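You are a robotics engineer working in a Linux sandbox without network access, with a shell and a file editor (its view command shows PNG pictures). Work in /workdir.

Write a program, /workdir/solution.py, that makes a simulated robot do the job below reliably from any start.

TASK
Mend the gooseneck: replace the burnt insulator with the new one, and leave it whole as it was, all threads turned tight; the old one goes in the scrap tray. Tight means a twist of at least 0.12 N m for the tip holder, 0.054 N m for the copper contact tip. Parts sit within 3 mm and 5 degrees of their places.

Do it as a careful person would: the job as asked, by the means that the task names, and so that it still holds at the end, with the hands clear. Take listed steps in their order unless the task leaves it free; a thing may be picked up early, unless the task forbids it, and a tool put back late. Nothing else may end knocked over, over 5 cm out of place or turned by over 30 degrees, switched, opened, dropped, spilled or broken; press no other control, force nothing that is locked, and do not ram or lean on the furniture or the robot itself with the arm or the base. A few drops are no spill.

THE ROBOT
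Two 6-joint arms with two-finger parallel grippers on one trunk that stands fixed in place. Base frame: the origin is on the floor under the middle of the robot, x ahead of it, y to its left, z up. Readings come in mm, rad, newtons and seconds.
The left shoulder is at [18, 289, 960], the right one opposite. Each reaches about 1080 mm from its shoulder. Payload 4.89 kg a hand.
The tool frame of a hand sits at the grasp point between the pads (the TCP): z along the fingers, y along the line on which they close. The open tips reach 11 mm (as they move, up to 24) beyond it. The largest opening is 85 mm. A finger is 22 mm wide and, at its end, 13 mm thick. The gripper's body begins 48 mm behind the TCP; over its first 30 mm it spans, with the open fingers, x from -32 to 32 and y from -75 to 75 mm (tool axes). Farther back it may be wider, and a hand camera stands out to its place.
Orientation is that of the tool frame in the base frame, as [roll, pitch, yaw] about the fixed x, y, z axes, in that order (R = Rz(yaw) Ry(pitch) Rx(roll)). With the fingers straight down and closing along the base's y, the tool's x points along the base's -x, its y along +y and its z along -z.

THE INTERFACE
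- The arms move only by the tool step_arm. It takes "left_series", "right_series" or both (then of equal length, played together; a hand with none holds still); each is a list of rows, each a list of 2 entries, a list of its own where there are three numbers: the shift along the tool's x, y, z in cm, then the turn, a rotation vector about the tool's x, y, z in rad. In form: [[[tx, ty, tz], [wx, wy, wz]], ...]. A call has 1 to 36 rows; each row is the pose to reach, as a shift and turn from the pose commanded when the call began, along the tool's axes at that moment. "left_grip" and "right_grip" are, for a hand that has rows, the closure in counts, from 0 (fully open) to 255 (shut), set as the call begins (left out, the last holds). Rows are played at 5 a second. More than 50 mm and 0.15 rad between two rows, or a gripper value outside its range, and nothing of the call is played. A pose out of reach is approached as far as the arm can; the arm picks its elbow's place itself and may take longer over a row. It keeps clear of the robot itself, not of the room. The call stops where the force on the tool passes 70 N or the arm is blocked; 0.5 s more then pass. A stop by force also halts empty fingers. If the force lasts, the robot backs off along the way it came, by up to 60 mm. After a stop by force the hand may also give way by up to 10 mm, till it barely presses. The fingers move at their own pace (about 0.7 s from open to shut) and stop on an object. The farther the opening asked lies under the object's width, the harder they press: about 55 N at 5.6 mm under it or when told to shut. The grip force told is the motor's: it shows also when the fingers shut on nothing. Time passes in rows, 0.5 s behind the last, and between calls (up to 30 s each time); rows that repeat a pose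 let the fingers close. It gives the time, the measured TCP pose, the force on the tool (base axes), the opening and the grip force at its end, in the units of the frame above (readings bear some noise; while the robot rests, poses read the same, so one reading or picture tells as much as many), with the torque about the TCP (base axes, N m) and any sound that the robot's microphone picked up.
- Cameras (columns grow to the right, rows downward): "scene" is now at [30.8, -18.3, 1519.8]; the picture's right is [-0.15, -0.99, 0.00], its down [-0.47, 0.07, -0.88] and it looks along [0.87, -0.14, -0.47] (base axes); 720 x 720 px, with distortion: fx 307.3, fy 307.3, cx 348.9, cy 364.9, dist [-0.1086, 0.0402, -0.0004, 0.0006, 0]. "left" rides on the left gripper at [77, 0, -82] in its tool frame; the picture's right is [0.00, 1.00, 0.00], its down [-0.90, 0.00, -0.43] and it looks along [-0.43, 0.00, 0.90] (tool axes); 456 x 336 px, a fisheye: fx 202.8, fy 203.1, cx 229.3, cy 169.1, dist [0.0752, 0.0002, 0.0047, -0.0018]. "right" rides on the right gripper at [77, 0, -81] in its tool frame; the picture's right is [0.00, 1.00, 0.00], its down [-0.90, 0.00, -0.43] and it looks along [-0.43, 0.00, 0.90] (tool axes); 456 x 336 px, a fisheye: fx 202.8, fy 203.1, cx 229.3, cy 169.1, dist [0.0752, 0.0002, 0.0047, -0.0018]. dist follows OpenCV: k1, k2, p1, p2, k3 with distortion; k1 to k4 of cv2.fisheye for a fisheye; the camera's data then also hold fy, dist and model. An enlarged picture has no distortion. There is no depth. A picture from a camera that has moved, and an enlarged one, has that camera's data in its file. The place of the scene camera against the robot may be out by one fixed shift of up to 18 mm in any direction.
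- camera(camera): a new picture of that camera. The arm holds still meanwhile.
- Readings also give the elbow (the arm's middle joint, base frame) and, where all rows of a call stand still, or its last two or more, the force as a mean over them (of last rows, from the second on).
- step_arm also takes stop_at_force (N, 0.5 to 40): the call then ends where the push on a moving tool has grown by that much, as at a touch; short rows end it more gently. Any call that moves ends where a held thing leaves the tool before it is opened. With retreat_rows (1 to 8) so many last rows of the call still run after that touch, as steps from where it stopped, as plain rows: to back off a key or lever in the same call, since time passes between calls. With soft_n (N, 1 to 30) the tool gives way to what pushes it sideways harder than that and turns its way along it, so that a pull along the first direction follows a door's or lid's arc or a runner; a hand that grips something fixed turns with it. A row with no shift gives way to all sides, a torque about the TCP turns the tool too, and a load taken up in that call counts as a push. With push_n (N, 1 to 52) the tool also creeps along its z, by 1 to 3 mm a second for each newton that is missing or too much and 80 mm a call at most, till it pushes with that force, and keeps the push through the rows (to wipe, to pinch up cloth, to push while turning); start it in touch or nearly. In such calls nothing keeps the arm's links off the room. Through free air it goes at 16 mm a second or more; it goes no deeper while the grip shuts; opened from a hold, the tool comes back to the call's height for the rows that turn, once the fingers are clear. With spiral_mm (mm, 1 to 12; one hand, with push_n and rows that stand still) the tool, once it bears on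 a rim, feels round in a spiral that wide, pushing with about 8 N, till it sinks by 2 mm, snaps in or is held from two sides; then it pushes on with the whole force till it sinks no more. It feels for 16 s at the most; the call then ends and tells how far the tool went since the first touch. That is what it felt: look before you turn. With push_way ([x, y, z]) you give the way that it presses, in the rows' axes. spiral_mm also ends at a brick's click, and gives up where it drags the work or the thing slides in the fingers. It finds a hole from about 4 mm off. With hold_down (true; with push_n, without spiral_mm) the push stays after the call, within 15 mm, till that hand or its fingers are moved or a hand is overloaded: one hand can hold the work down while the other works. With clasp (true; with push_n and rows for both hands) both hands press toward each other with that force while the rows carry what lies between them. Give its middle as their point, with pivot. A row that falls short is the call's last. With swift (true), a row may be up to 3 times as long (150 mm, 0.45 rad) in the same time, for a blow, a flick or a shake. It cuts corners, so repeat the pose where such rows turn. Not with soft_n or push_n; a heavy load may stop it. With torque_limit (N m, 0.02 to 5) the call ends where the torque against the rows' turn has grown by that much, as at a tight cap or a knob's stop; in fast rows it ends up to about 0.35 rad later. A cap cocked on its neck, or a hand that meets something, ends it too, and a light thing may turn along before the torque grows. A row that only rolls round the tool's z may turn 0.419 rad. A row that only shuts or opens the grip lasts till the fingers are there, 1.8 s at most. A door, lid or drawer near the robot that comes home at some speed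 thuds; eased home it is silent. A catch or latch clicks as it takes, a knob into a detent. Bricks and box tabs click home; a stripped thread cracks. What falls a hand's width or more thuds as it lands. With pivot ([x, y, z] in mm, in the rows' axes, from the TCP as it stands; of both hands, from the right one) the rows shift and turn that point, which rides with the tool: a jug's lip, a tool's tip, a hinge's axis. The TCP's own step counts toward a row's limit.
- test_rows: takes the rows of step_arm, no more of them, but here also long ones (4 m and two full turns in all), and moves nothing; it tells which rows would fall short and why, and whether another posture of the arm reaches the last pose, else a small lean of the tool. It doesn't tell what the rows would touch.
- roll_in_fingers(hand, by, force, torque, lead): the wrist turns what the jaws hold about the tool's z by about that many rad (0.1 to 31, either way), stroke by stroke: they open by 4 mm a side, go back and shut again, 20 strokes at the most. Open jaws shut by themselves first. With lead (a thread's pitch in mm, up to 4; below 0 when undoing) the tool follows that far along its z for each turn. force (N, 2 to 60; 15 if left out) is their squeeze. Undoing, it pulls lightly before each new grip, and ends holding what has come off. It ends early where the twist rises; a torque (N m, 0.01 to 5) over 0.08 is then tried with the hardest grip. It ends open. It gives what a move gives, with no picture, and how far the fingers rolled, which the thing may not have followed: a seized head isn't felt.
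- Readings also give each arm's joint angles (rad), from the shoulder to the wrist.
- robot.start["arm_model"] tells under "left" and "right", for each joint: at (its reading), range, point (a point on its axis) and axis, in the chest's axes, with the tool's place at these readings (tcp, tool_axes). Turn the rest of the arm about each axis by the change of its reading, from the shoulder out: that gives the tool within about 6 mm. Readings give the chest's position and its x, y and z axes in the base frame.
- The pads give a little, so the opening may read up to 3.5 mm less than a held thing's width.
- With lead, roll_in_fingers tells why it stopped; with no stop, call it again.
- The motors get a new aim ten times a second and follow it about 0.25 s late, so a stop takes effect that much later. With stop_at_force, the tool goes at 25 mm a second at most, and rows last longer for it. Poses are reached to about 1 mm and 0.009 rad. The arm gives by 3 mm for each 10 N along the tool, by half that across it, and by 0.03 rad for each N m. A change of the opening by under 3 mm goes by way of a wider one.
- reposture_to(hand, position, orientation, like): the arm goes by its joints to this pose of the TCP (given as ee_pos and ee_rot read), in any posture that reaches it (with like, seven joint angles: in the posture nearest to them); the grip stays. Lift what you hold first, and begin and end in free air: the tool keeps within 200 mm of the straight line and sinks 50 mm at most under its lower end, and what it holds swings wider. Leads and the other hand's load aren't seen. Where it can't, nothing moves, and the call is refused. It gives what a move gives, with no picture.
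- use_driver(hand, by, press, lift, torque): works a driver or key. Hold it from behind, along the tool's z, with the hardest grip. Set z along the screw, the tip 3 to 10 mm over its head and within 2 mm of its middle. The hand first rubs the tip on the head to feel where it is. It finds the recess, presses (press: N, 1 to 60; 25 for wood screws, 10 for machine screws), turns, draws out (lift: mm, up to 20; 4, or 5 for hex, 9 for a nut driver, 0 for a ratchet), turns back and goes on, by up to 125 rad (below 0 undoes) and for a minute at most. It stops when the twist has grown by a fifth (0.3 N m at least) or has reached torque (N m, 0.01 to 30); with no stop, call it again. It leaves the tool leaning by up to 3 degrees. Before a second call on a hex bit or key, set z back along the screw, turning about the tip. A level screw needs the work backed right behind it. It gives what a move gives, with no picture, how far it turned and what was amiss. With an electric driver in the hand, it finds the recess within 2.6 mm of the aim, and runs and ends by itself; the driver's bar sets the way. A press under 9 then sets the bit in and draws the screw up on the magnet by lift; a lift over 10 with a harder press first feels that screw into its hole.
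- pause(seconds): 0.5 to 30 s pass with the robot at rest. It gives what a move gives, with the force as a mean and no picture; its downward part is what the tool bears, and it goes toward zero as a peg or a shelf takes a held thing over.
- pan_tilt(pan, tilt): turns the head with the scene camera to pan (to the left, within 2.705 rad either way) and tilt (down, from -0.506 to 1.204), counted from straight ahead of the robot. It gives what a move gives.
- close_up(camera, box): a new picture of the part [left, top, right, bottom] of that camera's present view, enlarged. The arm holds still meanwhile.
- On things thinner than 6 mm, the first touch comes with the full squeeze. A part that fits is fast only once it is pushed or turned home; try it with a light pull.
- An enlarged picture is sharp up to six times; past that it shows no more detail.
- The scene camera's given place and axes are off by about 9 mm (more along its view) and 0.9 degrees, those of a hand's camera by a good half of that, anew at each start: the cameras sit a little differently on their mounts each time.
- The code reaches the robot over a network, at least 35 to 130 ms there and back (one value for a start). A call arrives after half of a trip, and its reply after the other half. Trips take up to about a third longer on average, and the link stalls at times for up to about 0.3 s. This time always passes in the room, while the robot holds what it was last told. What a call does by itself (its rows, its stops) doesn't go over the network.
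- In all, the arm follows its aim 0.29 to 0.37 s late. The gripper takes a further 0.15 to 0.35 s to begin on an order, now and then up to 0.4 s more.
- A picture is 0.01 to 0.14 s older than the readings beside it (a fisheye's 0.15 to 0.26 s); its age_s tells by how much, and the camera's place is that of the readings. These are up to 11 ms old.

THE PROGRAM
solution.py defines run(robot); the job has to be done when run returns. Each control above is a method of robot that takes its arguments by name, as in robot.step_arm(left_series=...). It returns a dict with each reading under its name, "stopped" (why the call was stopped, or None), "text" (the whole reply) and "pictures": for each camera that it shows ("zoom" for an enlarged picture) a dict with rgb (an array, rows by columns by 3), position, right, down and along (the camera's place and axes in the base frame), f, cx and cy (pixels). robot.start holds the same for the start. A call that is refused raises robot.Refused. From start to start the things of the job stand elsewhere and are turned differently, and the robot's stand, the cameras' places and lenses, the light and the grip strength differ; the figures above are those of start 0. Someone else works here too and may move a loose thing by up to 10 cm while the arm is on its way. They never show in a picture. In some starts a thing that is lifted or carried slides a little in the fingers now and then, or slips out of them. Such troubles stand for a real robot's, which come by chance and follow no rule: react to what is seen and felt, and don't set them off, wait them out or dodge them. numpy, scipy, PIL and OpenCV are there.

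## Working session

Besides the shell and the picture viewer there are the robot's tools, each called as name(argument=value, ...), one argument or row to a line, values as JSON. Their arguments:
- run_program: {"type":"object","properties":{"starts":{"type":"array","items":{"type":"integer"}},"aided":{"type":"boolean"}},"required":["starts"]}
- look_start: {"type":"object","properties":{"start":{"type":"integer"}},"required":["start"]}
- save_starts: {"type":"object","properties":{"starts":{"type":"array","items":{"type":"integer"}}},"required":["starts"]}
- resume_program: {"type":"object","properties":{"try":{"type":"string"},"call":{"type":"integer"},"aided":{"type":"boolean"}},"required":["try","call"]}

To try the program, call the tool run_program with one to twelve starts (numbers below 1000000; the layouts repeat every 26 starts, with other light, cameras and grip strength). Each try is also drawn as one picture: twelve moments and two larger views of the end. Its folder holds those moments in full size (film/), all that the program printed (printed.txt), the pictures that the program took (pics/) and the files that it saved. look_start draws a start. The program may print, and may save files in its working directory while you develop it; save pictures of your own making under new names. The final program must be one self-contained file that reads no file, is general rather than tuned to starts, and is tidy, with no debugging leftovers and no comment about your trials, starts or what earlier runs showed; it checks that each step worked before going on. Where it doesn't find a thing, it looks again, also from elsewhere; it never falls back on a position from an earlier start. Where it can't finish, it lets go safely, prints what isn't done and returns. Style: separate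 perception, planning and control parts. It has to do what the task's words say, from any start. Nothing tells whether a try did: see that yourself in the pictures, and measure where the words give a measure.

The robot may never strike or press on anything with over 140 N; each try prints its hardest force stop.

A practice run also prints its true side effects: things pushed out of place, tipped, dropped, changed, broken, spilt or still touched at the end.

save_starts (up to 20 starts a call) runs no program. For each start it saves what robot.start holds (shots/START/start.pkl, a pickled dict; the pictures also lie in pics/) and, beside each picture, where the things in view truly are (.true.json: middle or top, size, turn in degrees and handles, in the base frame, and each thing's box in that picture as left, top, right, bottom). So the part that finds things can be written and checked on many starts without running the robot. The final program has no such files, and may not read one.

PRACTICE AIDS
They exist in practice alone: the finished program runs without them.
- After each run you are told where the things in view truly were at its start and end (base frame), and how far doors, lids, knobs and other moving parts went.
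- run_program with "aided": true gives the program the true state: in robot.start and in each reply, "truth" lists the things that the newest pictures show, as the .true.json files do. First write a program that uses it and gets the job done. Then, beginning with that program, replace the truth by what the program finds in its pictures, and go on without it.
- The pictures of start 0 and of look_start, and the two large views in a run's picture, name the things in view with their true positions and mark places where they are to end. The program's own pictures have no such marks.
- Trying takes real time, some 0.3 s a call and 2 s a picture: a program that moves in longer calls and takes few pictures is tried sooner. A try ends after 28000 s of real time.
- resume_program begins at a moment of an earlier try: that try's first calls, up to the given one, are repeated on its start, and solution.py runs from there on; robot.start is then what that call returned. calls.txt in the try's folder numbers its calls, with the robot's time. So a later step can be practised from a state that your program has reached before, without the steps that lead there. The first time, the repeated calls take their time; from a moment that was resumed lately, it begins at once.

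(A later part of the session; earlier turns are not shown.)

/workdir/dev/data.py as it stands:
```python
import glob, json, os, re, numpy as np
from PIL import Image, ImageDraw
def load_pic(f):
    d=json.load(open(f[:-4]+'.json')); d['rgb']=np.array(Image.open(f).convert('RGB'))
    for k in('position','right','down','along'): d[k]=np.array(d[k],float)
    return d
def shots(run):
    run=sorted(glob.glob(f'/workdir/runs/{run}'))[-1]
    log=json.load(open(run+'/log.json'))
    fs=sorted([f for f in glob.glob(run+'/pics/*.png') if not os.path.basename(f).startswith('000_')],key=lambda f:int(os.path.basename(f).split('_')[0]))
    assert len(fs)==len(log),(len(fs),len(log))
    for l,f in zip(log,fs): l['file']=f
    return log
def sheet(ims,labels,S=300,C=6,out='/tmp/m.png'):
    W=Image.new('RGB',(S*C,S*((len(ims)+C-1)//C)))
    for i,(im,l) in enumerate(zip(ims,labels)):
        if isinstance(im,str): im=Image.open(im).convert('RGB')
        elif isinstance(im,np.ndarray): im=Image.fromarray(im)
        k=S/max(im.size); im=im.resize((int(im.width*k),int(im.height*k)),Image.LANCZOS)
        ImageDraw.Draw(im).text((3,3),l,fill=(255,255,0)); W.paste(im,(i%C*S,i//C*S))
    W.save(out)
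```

View /workdir/runs/042_start527/film.png

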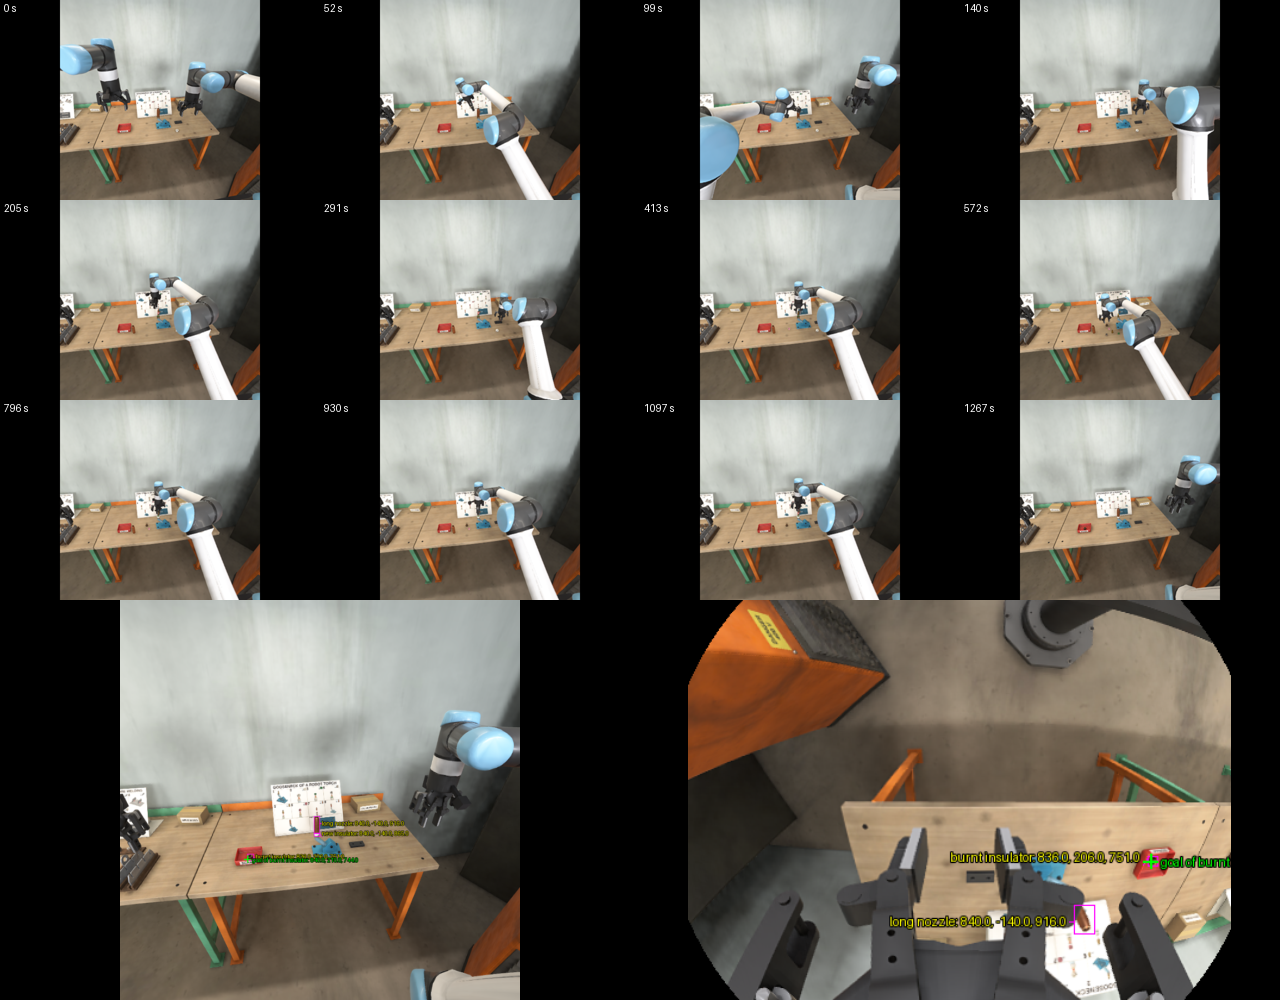

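View /workdir/runs/042_start530/film.png

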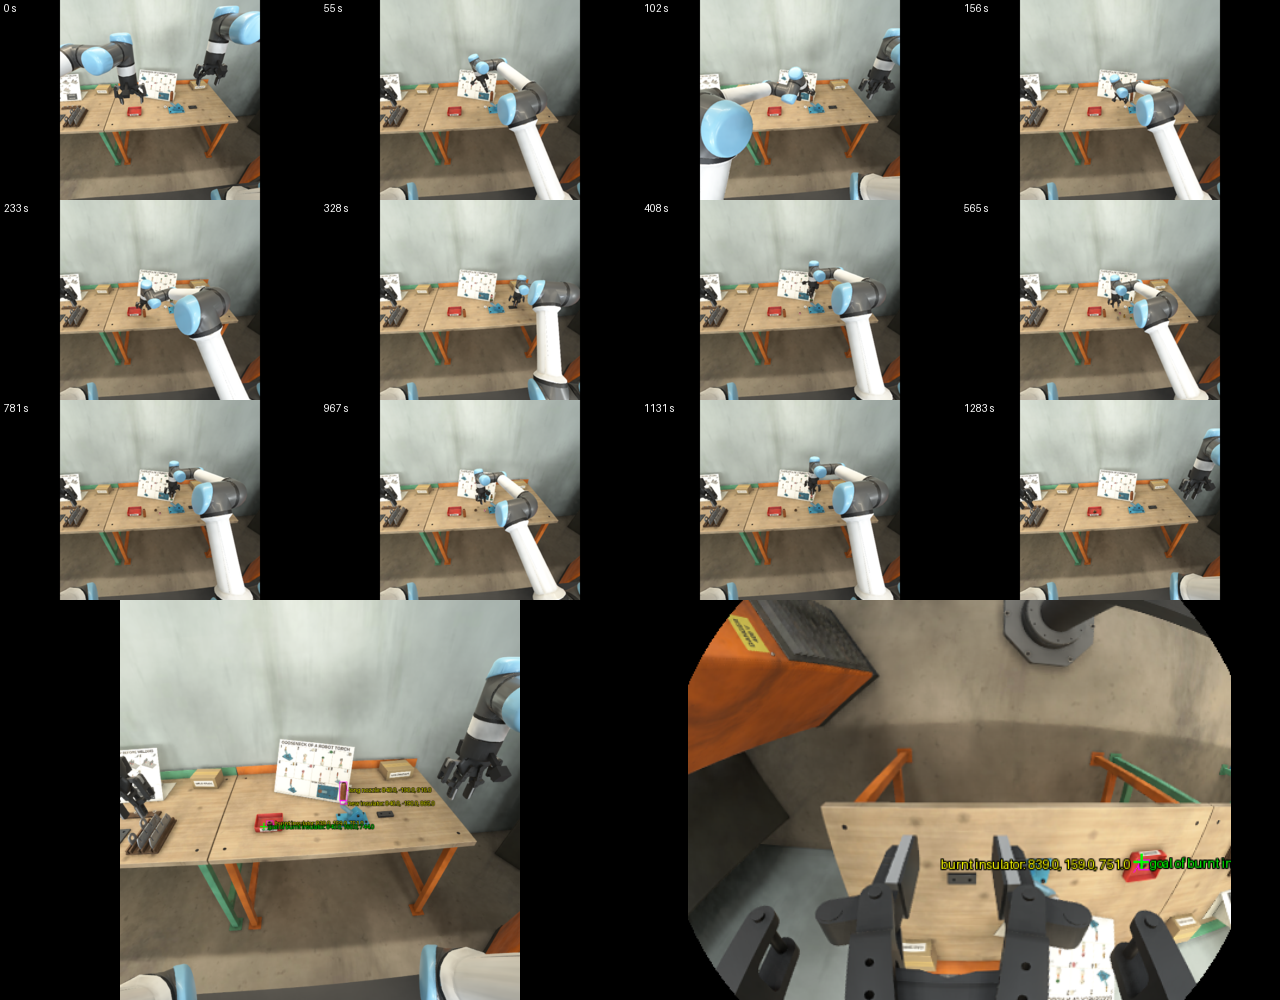

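run_program(
  starts=[536,537,538,539,540,541,542,543,544,545,546,547],
)

```text
start 536: the program ran to its end; ended at 1276 s after 715 calls; force stops 0; side effects: none; picture: runs/043_start536/film.png
truly, at the start (base frame, mm): new insulator middle [657.0, -121.0, 747.0], turned -121.0 degrees; long nozzle middle [790.0, -40.0, 916.0], turned -90.0 degrees; burnt insulator middle [790.0, -40.0, 865.0], turned -90.0 degrees; neck scrap top [790.0, 310.0, 744.0], turned -90.0 degrees
truly, at the end (base frame, mm): new insulator middle [790.0, -40.0, 865.0], turned -121.0 degrees; long nozzle middle [790.0, -40.0, 916.0], turned -91.0 degrees; burnt insulator middle [790.0, 308.0, 751.0], turned -67.0 degrees; neck scrap top [790.0, 310.0, 744.0], turned -90.0 degrees
The tip holder took a twist of 0.25 N m; it needs 0.12 N m.
The contact tip took a twist of 0.21 N m; it needs 0.054 N m.
Done: the neck is whole and tight, and the burnt insulator is in the scrap tray.

start 537: the program ran to its end; ended at 1245 s after 692 calls; force stops 0; side effects: none; picture: runs/043_start537/film.png
truly, at the start (base frame, mm): new insulator middle [750.0, -178.0, 747.0], turned 179.0 degrees; long nozzle middle [840.0, -40.0, 916.0], turned -90.0 degrees; burnt insulator middle [840.0, -40.0, 865.0], turned -90.0 degrees; neck scrap top [840.0, 310.0, 744.0], turned -90.0 degrees
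truly, at the end (base frame, mm): new insulator middle [840.0, -40.0, 865.0], turned -169.0 degrees; long nozzle middle [840.0, -40.0, 916.0], turned -91.0 degrees; burnt insulator middle [840.0, 308.0, 751.0], turned -63.0 degrees; neck scrap top [840.0, 310.0, 744.0], turned -90.0 degrees
While trying to fit the new insulator: it is not where it was.
The tip holder took a twist of 0.27 N m; it needs 0.12 N m.
The contact tip took a twist of 0.17 N m; it needs 0.054 N m.
Done: the neck is whole and tight, and the burnt insulator is in the scrap tray.

start 538: the program ran to its end; ended at 1231 s after 696 calls; force stops 0; side effects: none; picture: runs/043_start538/film.png
truly, at the start (base frame, mm): new insulator middle [768.0, -332.0, 747.0], turned -16.0 degrees; long nozzle middle [840.0, -190.0, 916.0], turned -90.0 degrees; burnt insulator middle [840.0, -190.0, 865.0], turned -90.0 degrees; neck scrap top [840.0, 160.0, 744.0], turned -90.0 degrees
truly, at the end (base frame, mm): new insulator middle [840.0, -190.0, 865.0], turned -24.0 degrees; long nozzle middle [840.0, -190.0, 916.0], turned -92.0 degrees; burnt insulator middle [839.0, 157.0, 751.0], turned -69.0 degrees; neck scrap top [840.0, 160.0, 744.0], turned -90.0 degrees
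The tip holder took a twist of 0.28 N m; it needs 0.12 N m.
The contact tip took a twist of 0.23 N m; it needs 0.054 N m.
Done: the neck is whole and tight, and the burnt insulator is in the scrap tray.

start 539: the program ran to its end; ended at 1319 s after 742 calls; force stops 0; side effects: none; picture: runs/043_start539/film.png
truly, at the start (base frame, mm): new insulator middle [999.0, -301.0, 747.0], turned 36.0 degrees; long nozzle middle [890.0, -190.0, 916.0], turned -90.0 degrees; burnt insulator middle [890.0, -190.0, 865.0], turned -90.0 degrees; neck scrap top [890.0, 160.0, 744.0], turned -90.0 degrees
truly, at the end (base frame, mm): new insulator middle [890.0, -191.0, 865.0], turned 58.0 degrees; long nozzle middle [891.0, -190.0, 916.0], turned -101.0 degrees; burnt insulator middle [890.0, 159.0, 751.0], turned -65.0 degrees; neck scrap top [890.0, 160.0, 744.0], turned -90.0 degrees
While trying to fit the new insulator: it slipped out of the fingers.
The tip holder took a twist of 0.29 N m; it needs 0.12 N m.
The contact tip took a twist of 0.24 N m; it needs 0.054 N m.
Done: the neck is whole and tight, and the burnt insulator is in the scrap tray.

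start 540: the program ran to its end; ended at 1223 s after 700 calls; force stops 0; side effects: none; picture: runs/043_start540/film.png
truly, at the start (base frame, mm): new insulator middle [646.0, -447.0, 747.0], turned -28.0 degrees; long nozzle middle [790.0, -190.0, 916.0], turned -90.0 degrees; burnt insulator middle [790.0, -190.0, 865.0], turned -90.0 degrees; neck scrap top [790.0, 160.0, 744.0], turned -90.0 degrees
truly, at the end (base frame, mm): new insulator middle [790.0, -190.0, 865.0], turned -7.0 degrees; long nozzle middle [790.0, -190.0, 916.0], turned -90.0 degrees; burnt insulator middle [784.0, 155.0, 751.0], turned -68.0 degrees; neck scrap top [790.0, 160.0, 744.0], turned -90.0 degrees
The tip holder took a twist of 0.29 N m; it needs 0.12 N m.
The contact tip took a twist of 0.21 N m; it needs 0.054 N m.
Done: the neck is whole and tight, and the burnt insulator is in the scrap tray.

start 541: the program ran to its end; ended at 1243 s after 713 calls; force stops 0; side effects: none; picture: runs/043_start541/film.png
truly, at the start (base frame, mm): new insulator middle [784.0, -422.0, 747.0], turned 40.0 degrees; long nozzle middle [840.0, -190.0, 916.0], turned -90.0 degrees; burnt insulator middle [840.0, -190.0, 865.0], turned -90.0 degrees; neck scrap top [840.0, 160.0, 744.0], turned -90.0 degrees
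truly, at the end (base frame, mm): new insulator middle [840.0, -190.0, 865.0], turned 55.0 degrees; long nozzle middle [841.0, -190.0, 916.0], turned -91.0 degrees; burnt insulator middle [839.0, 158.0, 751.0], turned -68.0 degrees; neck scrap top [840.0, 160.0, 744.0], turned -90.0 degrees
The tip holder took a twist of 0.26 N m; it needs 0.12 N m.
The contact tip took a twist of 0.24 N m; it needs 0.054 N m.
Done: the neck is whole and tight, and the burnt insulator is in the scrap tray.

start 542: the program ran to its end; ended at 1397 s after 738 calls; force stops 0; side effects: none; picture: runs/043_start542/film.png
truly, at the start (base frame, mm): new insulator middle [705.0, -148.0, 747.0], turned 79.0 degrees; long nozzle middle [840.0, -40.0, 916.0], turned -90.0 degrees; burnt insulator middle [840.0, -40.0, 865.0], turned -90.0 degrees; neck scrap top [840.0, 310.0, 744.0], turned -90.0 degrees
truly, at the end (base frame, mm): new insulator middle [840.0, -40.0, 865.0], turned 82.0 degrees; long nozzle middle [840.0, -40.0, 916.0], turned -92.0 degrees; burnt insulator middle [842.0, 307.0, 751.0], turned -67.0 degrees; neck scrap top [840.0, 310.0, 744.0], turned -90.0 degrees
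The tip holder took a twist of 0.29 N m; it needs 0.12 N m.
While trying to fit the gas diffuser: it is not where it was.
While trying to fit the gas diffuser: there is no clear way for the arm.
The contact tip took a twist of 0.22 N m; it needs 0.054 N m.
Done: the neck is whole and tight, and the burnt insulator is in the scrap tray.

start 543: the program ran to its end; ended at 1201 s after 692 calls; force stops 0; side effects: none; picture: runs/043_start543/film.png
truly, at the start (base frame, mm): new insulator middle [801.0, -371.0, 747.0], turned -87.0 degrees; long nozzle middle [840.0, -90.0, 916.0], turned -90.0 degrees; burnt insulator middle [840.0, -90.0, 865.0], turned -90.0 degrees; neck scrap top [840.0, 260.0, 744.0], turned -90.0 degrees
truly, at the end (base frame, mm): new insulator middle [840.0, -90.0, 865.0], turned -60.0 degrees; long nozzle middle [841.0, -90.0, 916.0], turned -90.0 degrees; burnt insulator middle [839.0, 257.0, 751.0], turned -70.0 degrees; neck scrap top [840.0, 260.0, 744.0], turned -90.0 degrees
The tip holder took a twist of 0.26 N m; it needs 0.12 N m.
The contact tip took a twist of 0.22 N m; it needs 0.054 N m.
Done: the neck is whole and tight, and the burnt insulator is in the scrap tray.

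start 544: the program ran to its end; ended at 1267 s after 691 calls; force stops 0; side effects: none; picture: runs/043_start544/film.png
truly, at the start (base frame, mm): new insulator middle [717.0, -296.0, 747.0], turned 7.0 degrees; long nozzle middle [790.0, -40.0, 916.0], turned -90.0 degrees; burnt insulator middle [790.0, -40.0, 865.0], turned -90.0 degrees; neck scrap top [790.0, 310.0, 744.0], turned -90.0 degrees
truly, at the end (base frame, mm): new insulator middle [790.0, -40.0, 865.0], turned 23.0 degrees; long nozzle middle [790.0, -40.0, 916.0], turned -90.0 degrees; burnt insulator middle [789.0, 308.0, 751.0], turned -70.0 degrees; neck scrap top [790.0, 310.0, 744.0], turned -90.0 degrees
The tip holder took a twist of 0.26 N m; it needs 0.12 N m.
The contact tip took a twist of 0.17 N m; it needs 0.054 N m.
Done: the neck is whole and tight, and the burnt insulator is in the scrap tray.

start 545: the program ran to its end; ended at 1224 s after 681 calls; force stops 0; side effects: none; picture: runs/043_start545/film.png
truly, at the start (base frame, mm): new insulator middle [661.0, -292.0, 747.0], turned -135.0 degrees; long nozzle middle [790.0, -140.0, 916.0], turned -90.0 degrees; burnt insulator middle [790.0, -140.0, 865.0], turned -90.0 degrees; neck scrap top [790.0, 210.0, 744.0], turned -90.0 degrees
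truly, at the end (base frame, mm): new insulator middle [790.0, -140.0, 865.0], turned -127.0 degrees; long nozzle middle [790.0, -140.0, 916.0], turned -91.0 degrees; burnt insulator middle [791.0, 210.0, 751.0], turned -69.0 degrees; neck scrap top [790.0, 210.0, 744.0], turned -90.0 degrees
The tip holder took a twist of 0.28 N m; it needs 0.12 N m.
The contact tip took a twist of 0.17 N m; it needs 0.054 N m.
Done: the neck is whole and tight, and the burnt insulator is in the scrap tray.

start 546: the program ran to its end; ended at 1306 s after 713 calls; force stops 0; side effects: none; picture: runs/043_start546/film.png
truly, at the start (base frame, mm): new insulator middle [793.0, -211.0, 747.0], turned -23.0 degrees; long nozzle middle [890.0, -140.0, 916.0], turned -90.0 degrees; burnt insulator middle [890.0, -140.0, 865.0], turned -90.0 degrees; neck scrap top [890.0, 210.0, 744.0], turned -90.0 degrees
truly, at the end (base frame, mm): new insulator middle [890.0, -141.0, 865.0], turned -23.0 degrees; long nozzle middle [891.0, -140.0, 916.0], turned -97.0 degrees; burnt insulator middle [889.0, 206.0, 751.0], turned -26.0 degrees; neck scrap top [890.0, 210.0, 744.0], turned -90.0 degrees
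The tip holder took a twist of 0.28 N m; it needs 0.12 N m.
The contact tip took a twist of 0.23 N m; it needs 0.054 N m.
Done: the neck is whole and tight, and the burnt insulator is in the scrap tray.

start 547: the program ran to its end; ended at 1241 s after 683 calls; force stops 0; side effects: none; picture: runs/043_start547/film.png
truly, at the start (base frame, mm): new insulator middle [840.0, -123.0, 747.0], turned 68.0 degrees; long nozzle middle [790.0, -190.0, 916.0], turned -90.0 degrees; burnt insulator middle [790.0, -190.0, 865.0], turned -90.0 degrees; neck scrap top [790.0, 160.0, 744.0], turned -90.0 degrees
truly, at the end (base frame, mm): new insulator middle [790.0, -190.0, 865.0], turned 165.0 degrees; long nozzle middle [790.0, -190.0, 916.0], turned -90.0 degrees; burnt insulator middle [791.0, 161.0, 751.0], turned -68.0 degrees; neck scrap top [790.0, 160.0, 744.0], turned -90.0 degrees
The tip holder took a twist of 0.27 N m; it needs 0.12 N m.
The contact tip took a twist of 0.23 N m; it needs 0.054 N m.
Done: the neck is whole and tight, and the burnt insulator is in the scrap tray.
```

```bash
cd /workdir/dev; cat t8.py; python t8.py 042 && cp /tmp/m.png /tmp/m42.png; python t8.py 043 && cp /tmp/m.png /tmp/m43.png; python -c "
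from PIL import Image
for n in ('42','43'): print(Image.open(f'/tmp/m{n}.png').size)"; cmp /workdir/solution.py final_041.py && echo same; grep -n -i "start [0-9]\|trial\|debug\|TODO\|earlier run\|\.save(\|imwrite\|np.load\|import " /workdir/solution.py; grep -n "print(" /workdir/solution.py
```

```text
import glob, os,sys
sys.path.insert(0,'/workdir/dev')
from data import *
ims=[];lab=[]
for d in sorted(glob.glob(f'/workdir/runs/{sys.argv[1]}_*')):
    fs=sorted(glob.glob(d+'/pics/*zoom.png'),key=lambda f:int(os.path.basename(f).split('_')[0]))
    J=[json.load(open(f[:-4]+'.json')) for f in fs]
    # the last pictures taken high over the neck
    high=[k for k,j in enumerate(J) if j['position'][2]>1010]
    last=high[-1]; k=last
    while k-1 in high: k-=1
    prev=max(h for h in high if h<k)
    ims+=[fs[prev],fs[last],fs[-1]]; lab+=[d[-3:]+' '+os.path.basename(f)[:3] for f in ims[-3:]]
sheet(ims,lab,S=200,C=9)
(1800, 800)
(1800, 800)
same
10:import heapq
11:import itertools
12:import math
13:from dataclasses import dataclass, replace
14:from functools import cache, cached_property
16:import cv2
17:import numpy as np
18:from scipy.optimize import least_squares
19:from scipy.spatial import KDTree
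20:from scipy.spatial.distance import cdist
21:from scipy.spatial.transform import Rotation
1669:            print("Done: the neck is whole and tight, and the burnt insulator is in the scrap tray.")
1671:            print(f"Stopped: {reason}. Not done: {'; '.join(title for title, _, _ in steps)}.")
1684:                print(f"While trying to {title}: {trouble}.")
1719:                print(f"While withdrawing the hands: {reason}.")
1988:        print(f"The {part.name} took a twist of {max(twists):.2f} N m; it needs {part.tight} N m.")
```

View /tmp/m42.png

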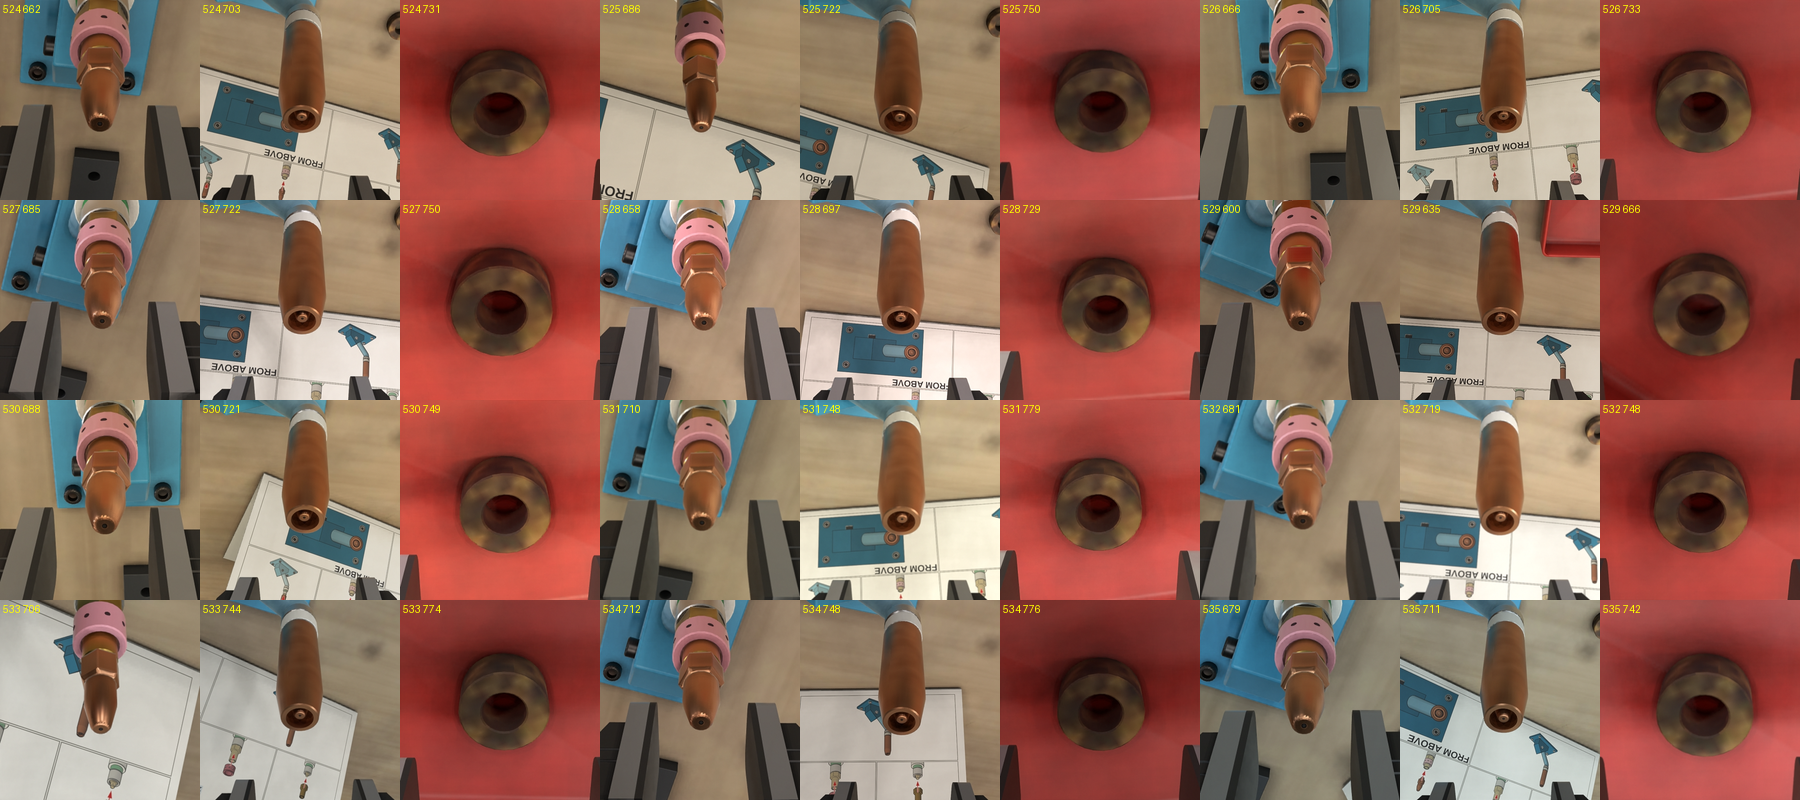

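View /tmp/m43.png

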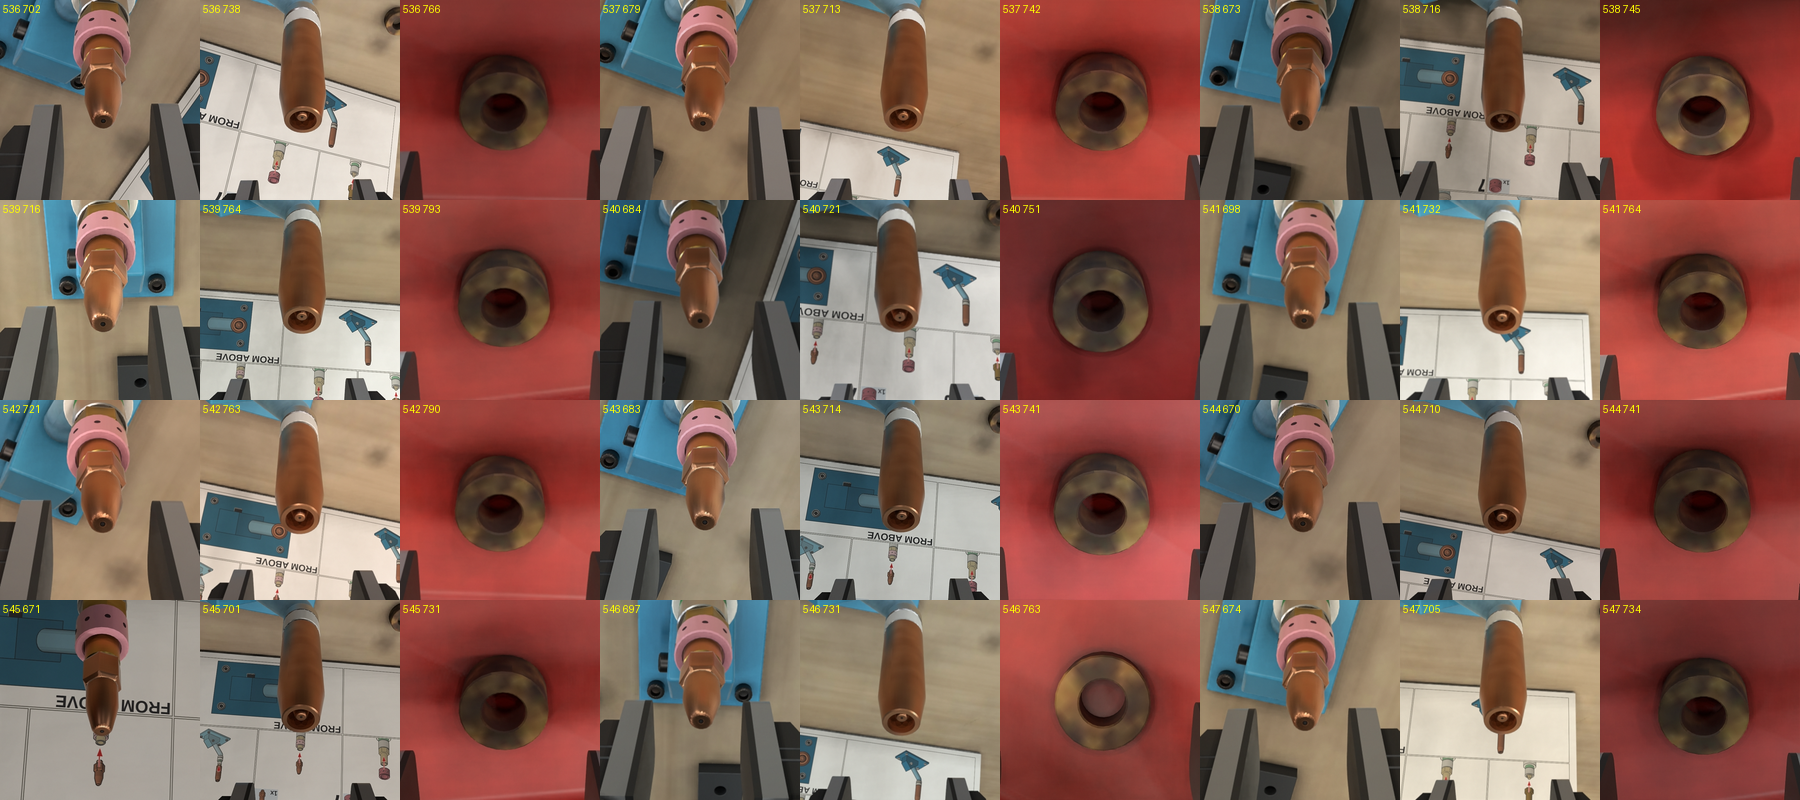

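View /workdir/runs/043_start542/film.png

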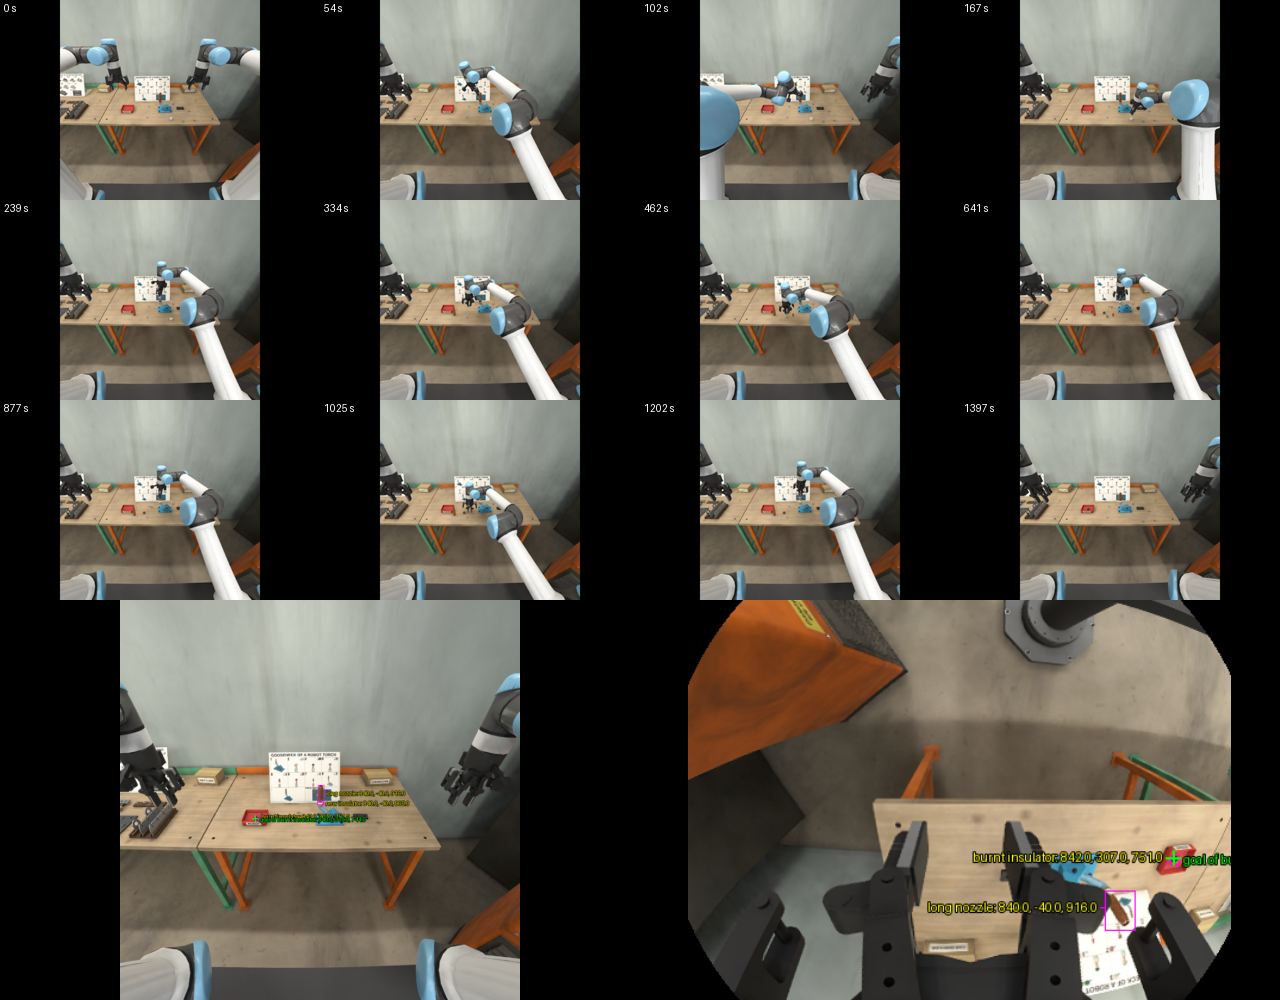

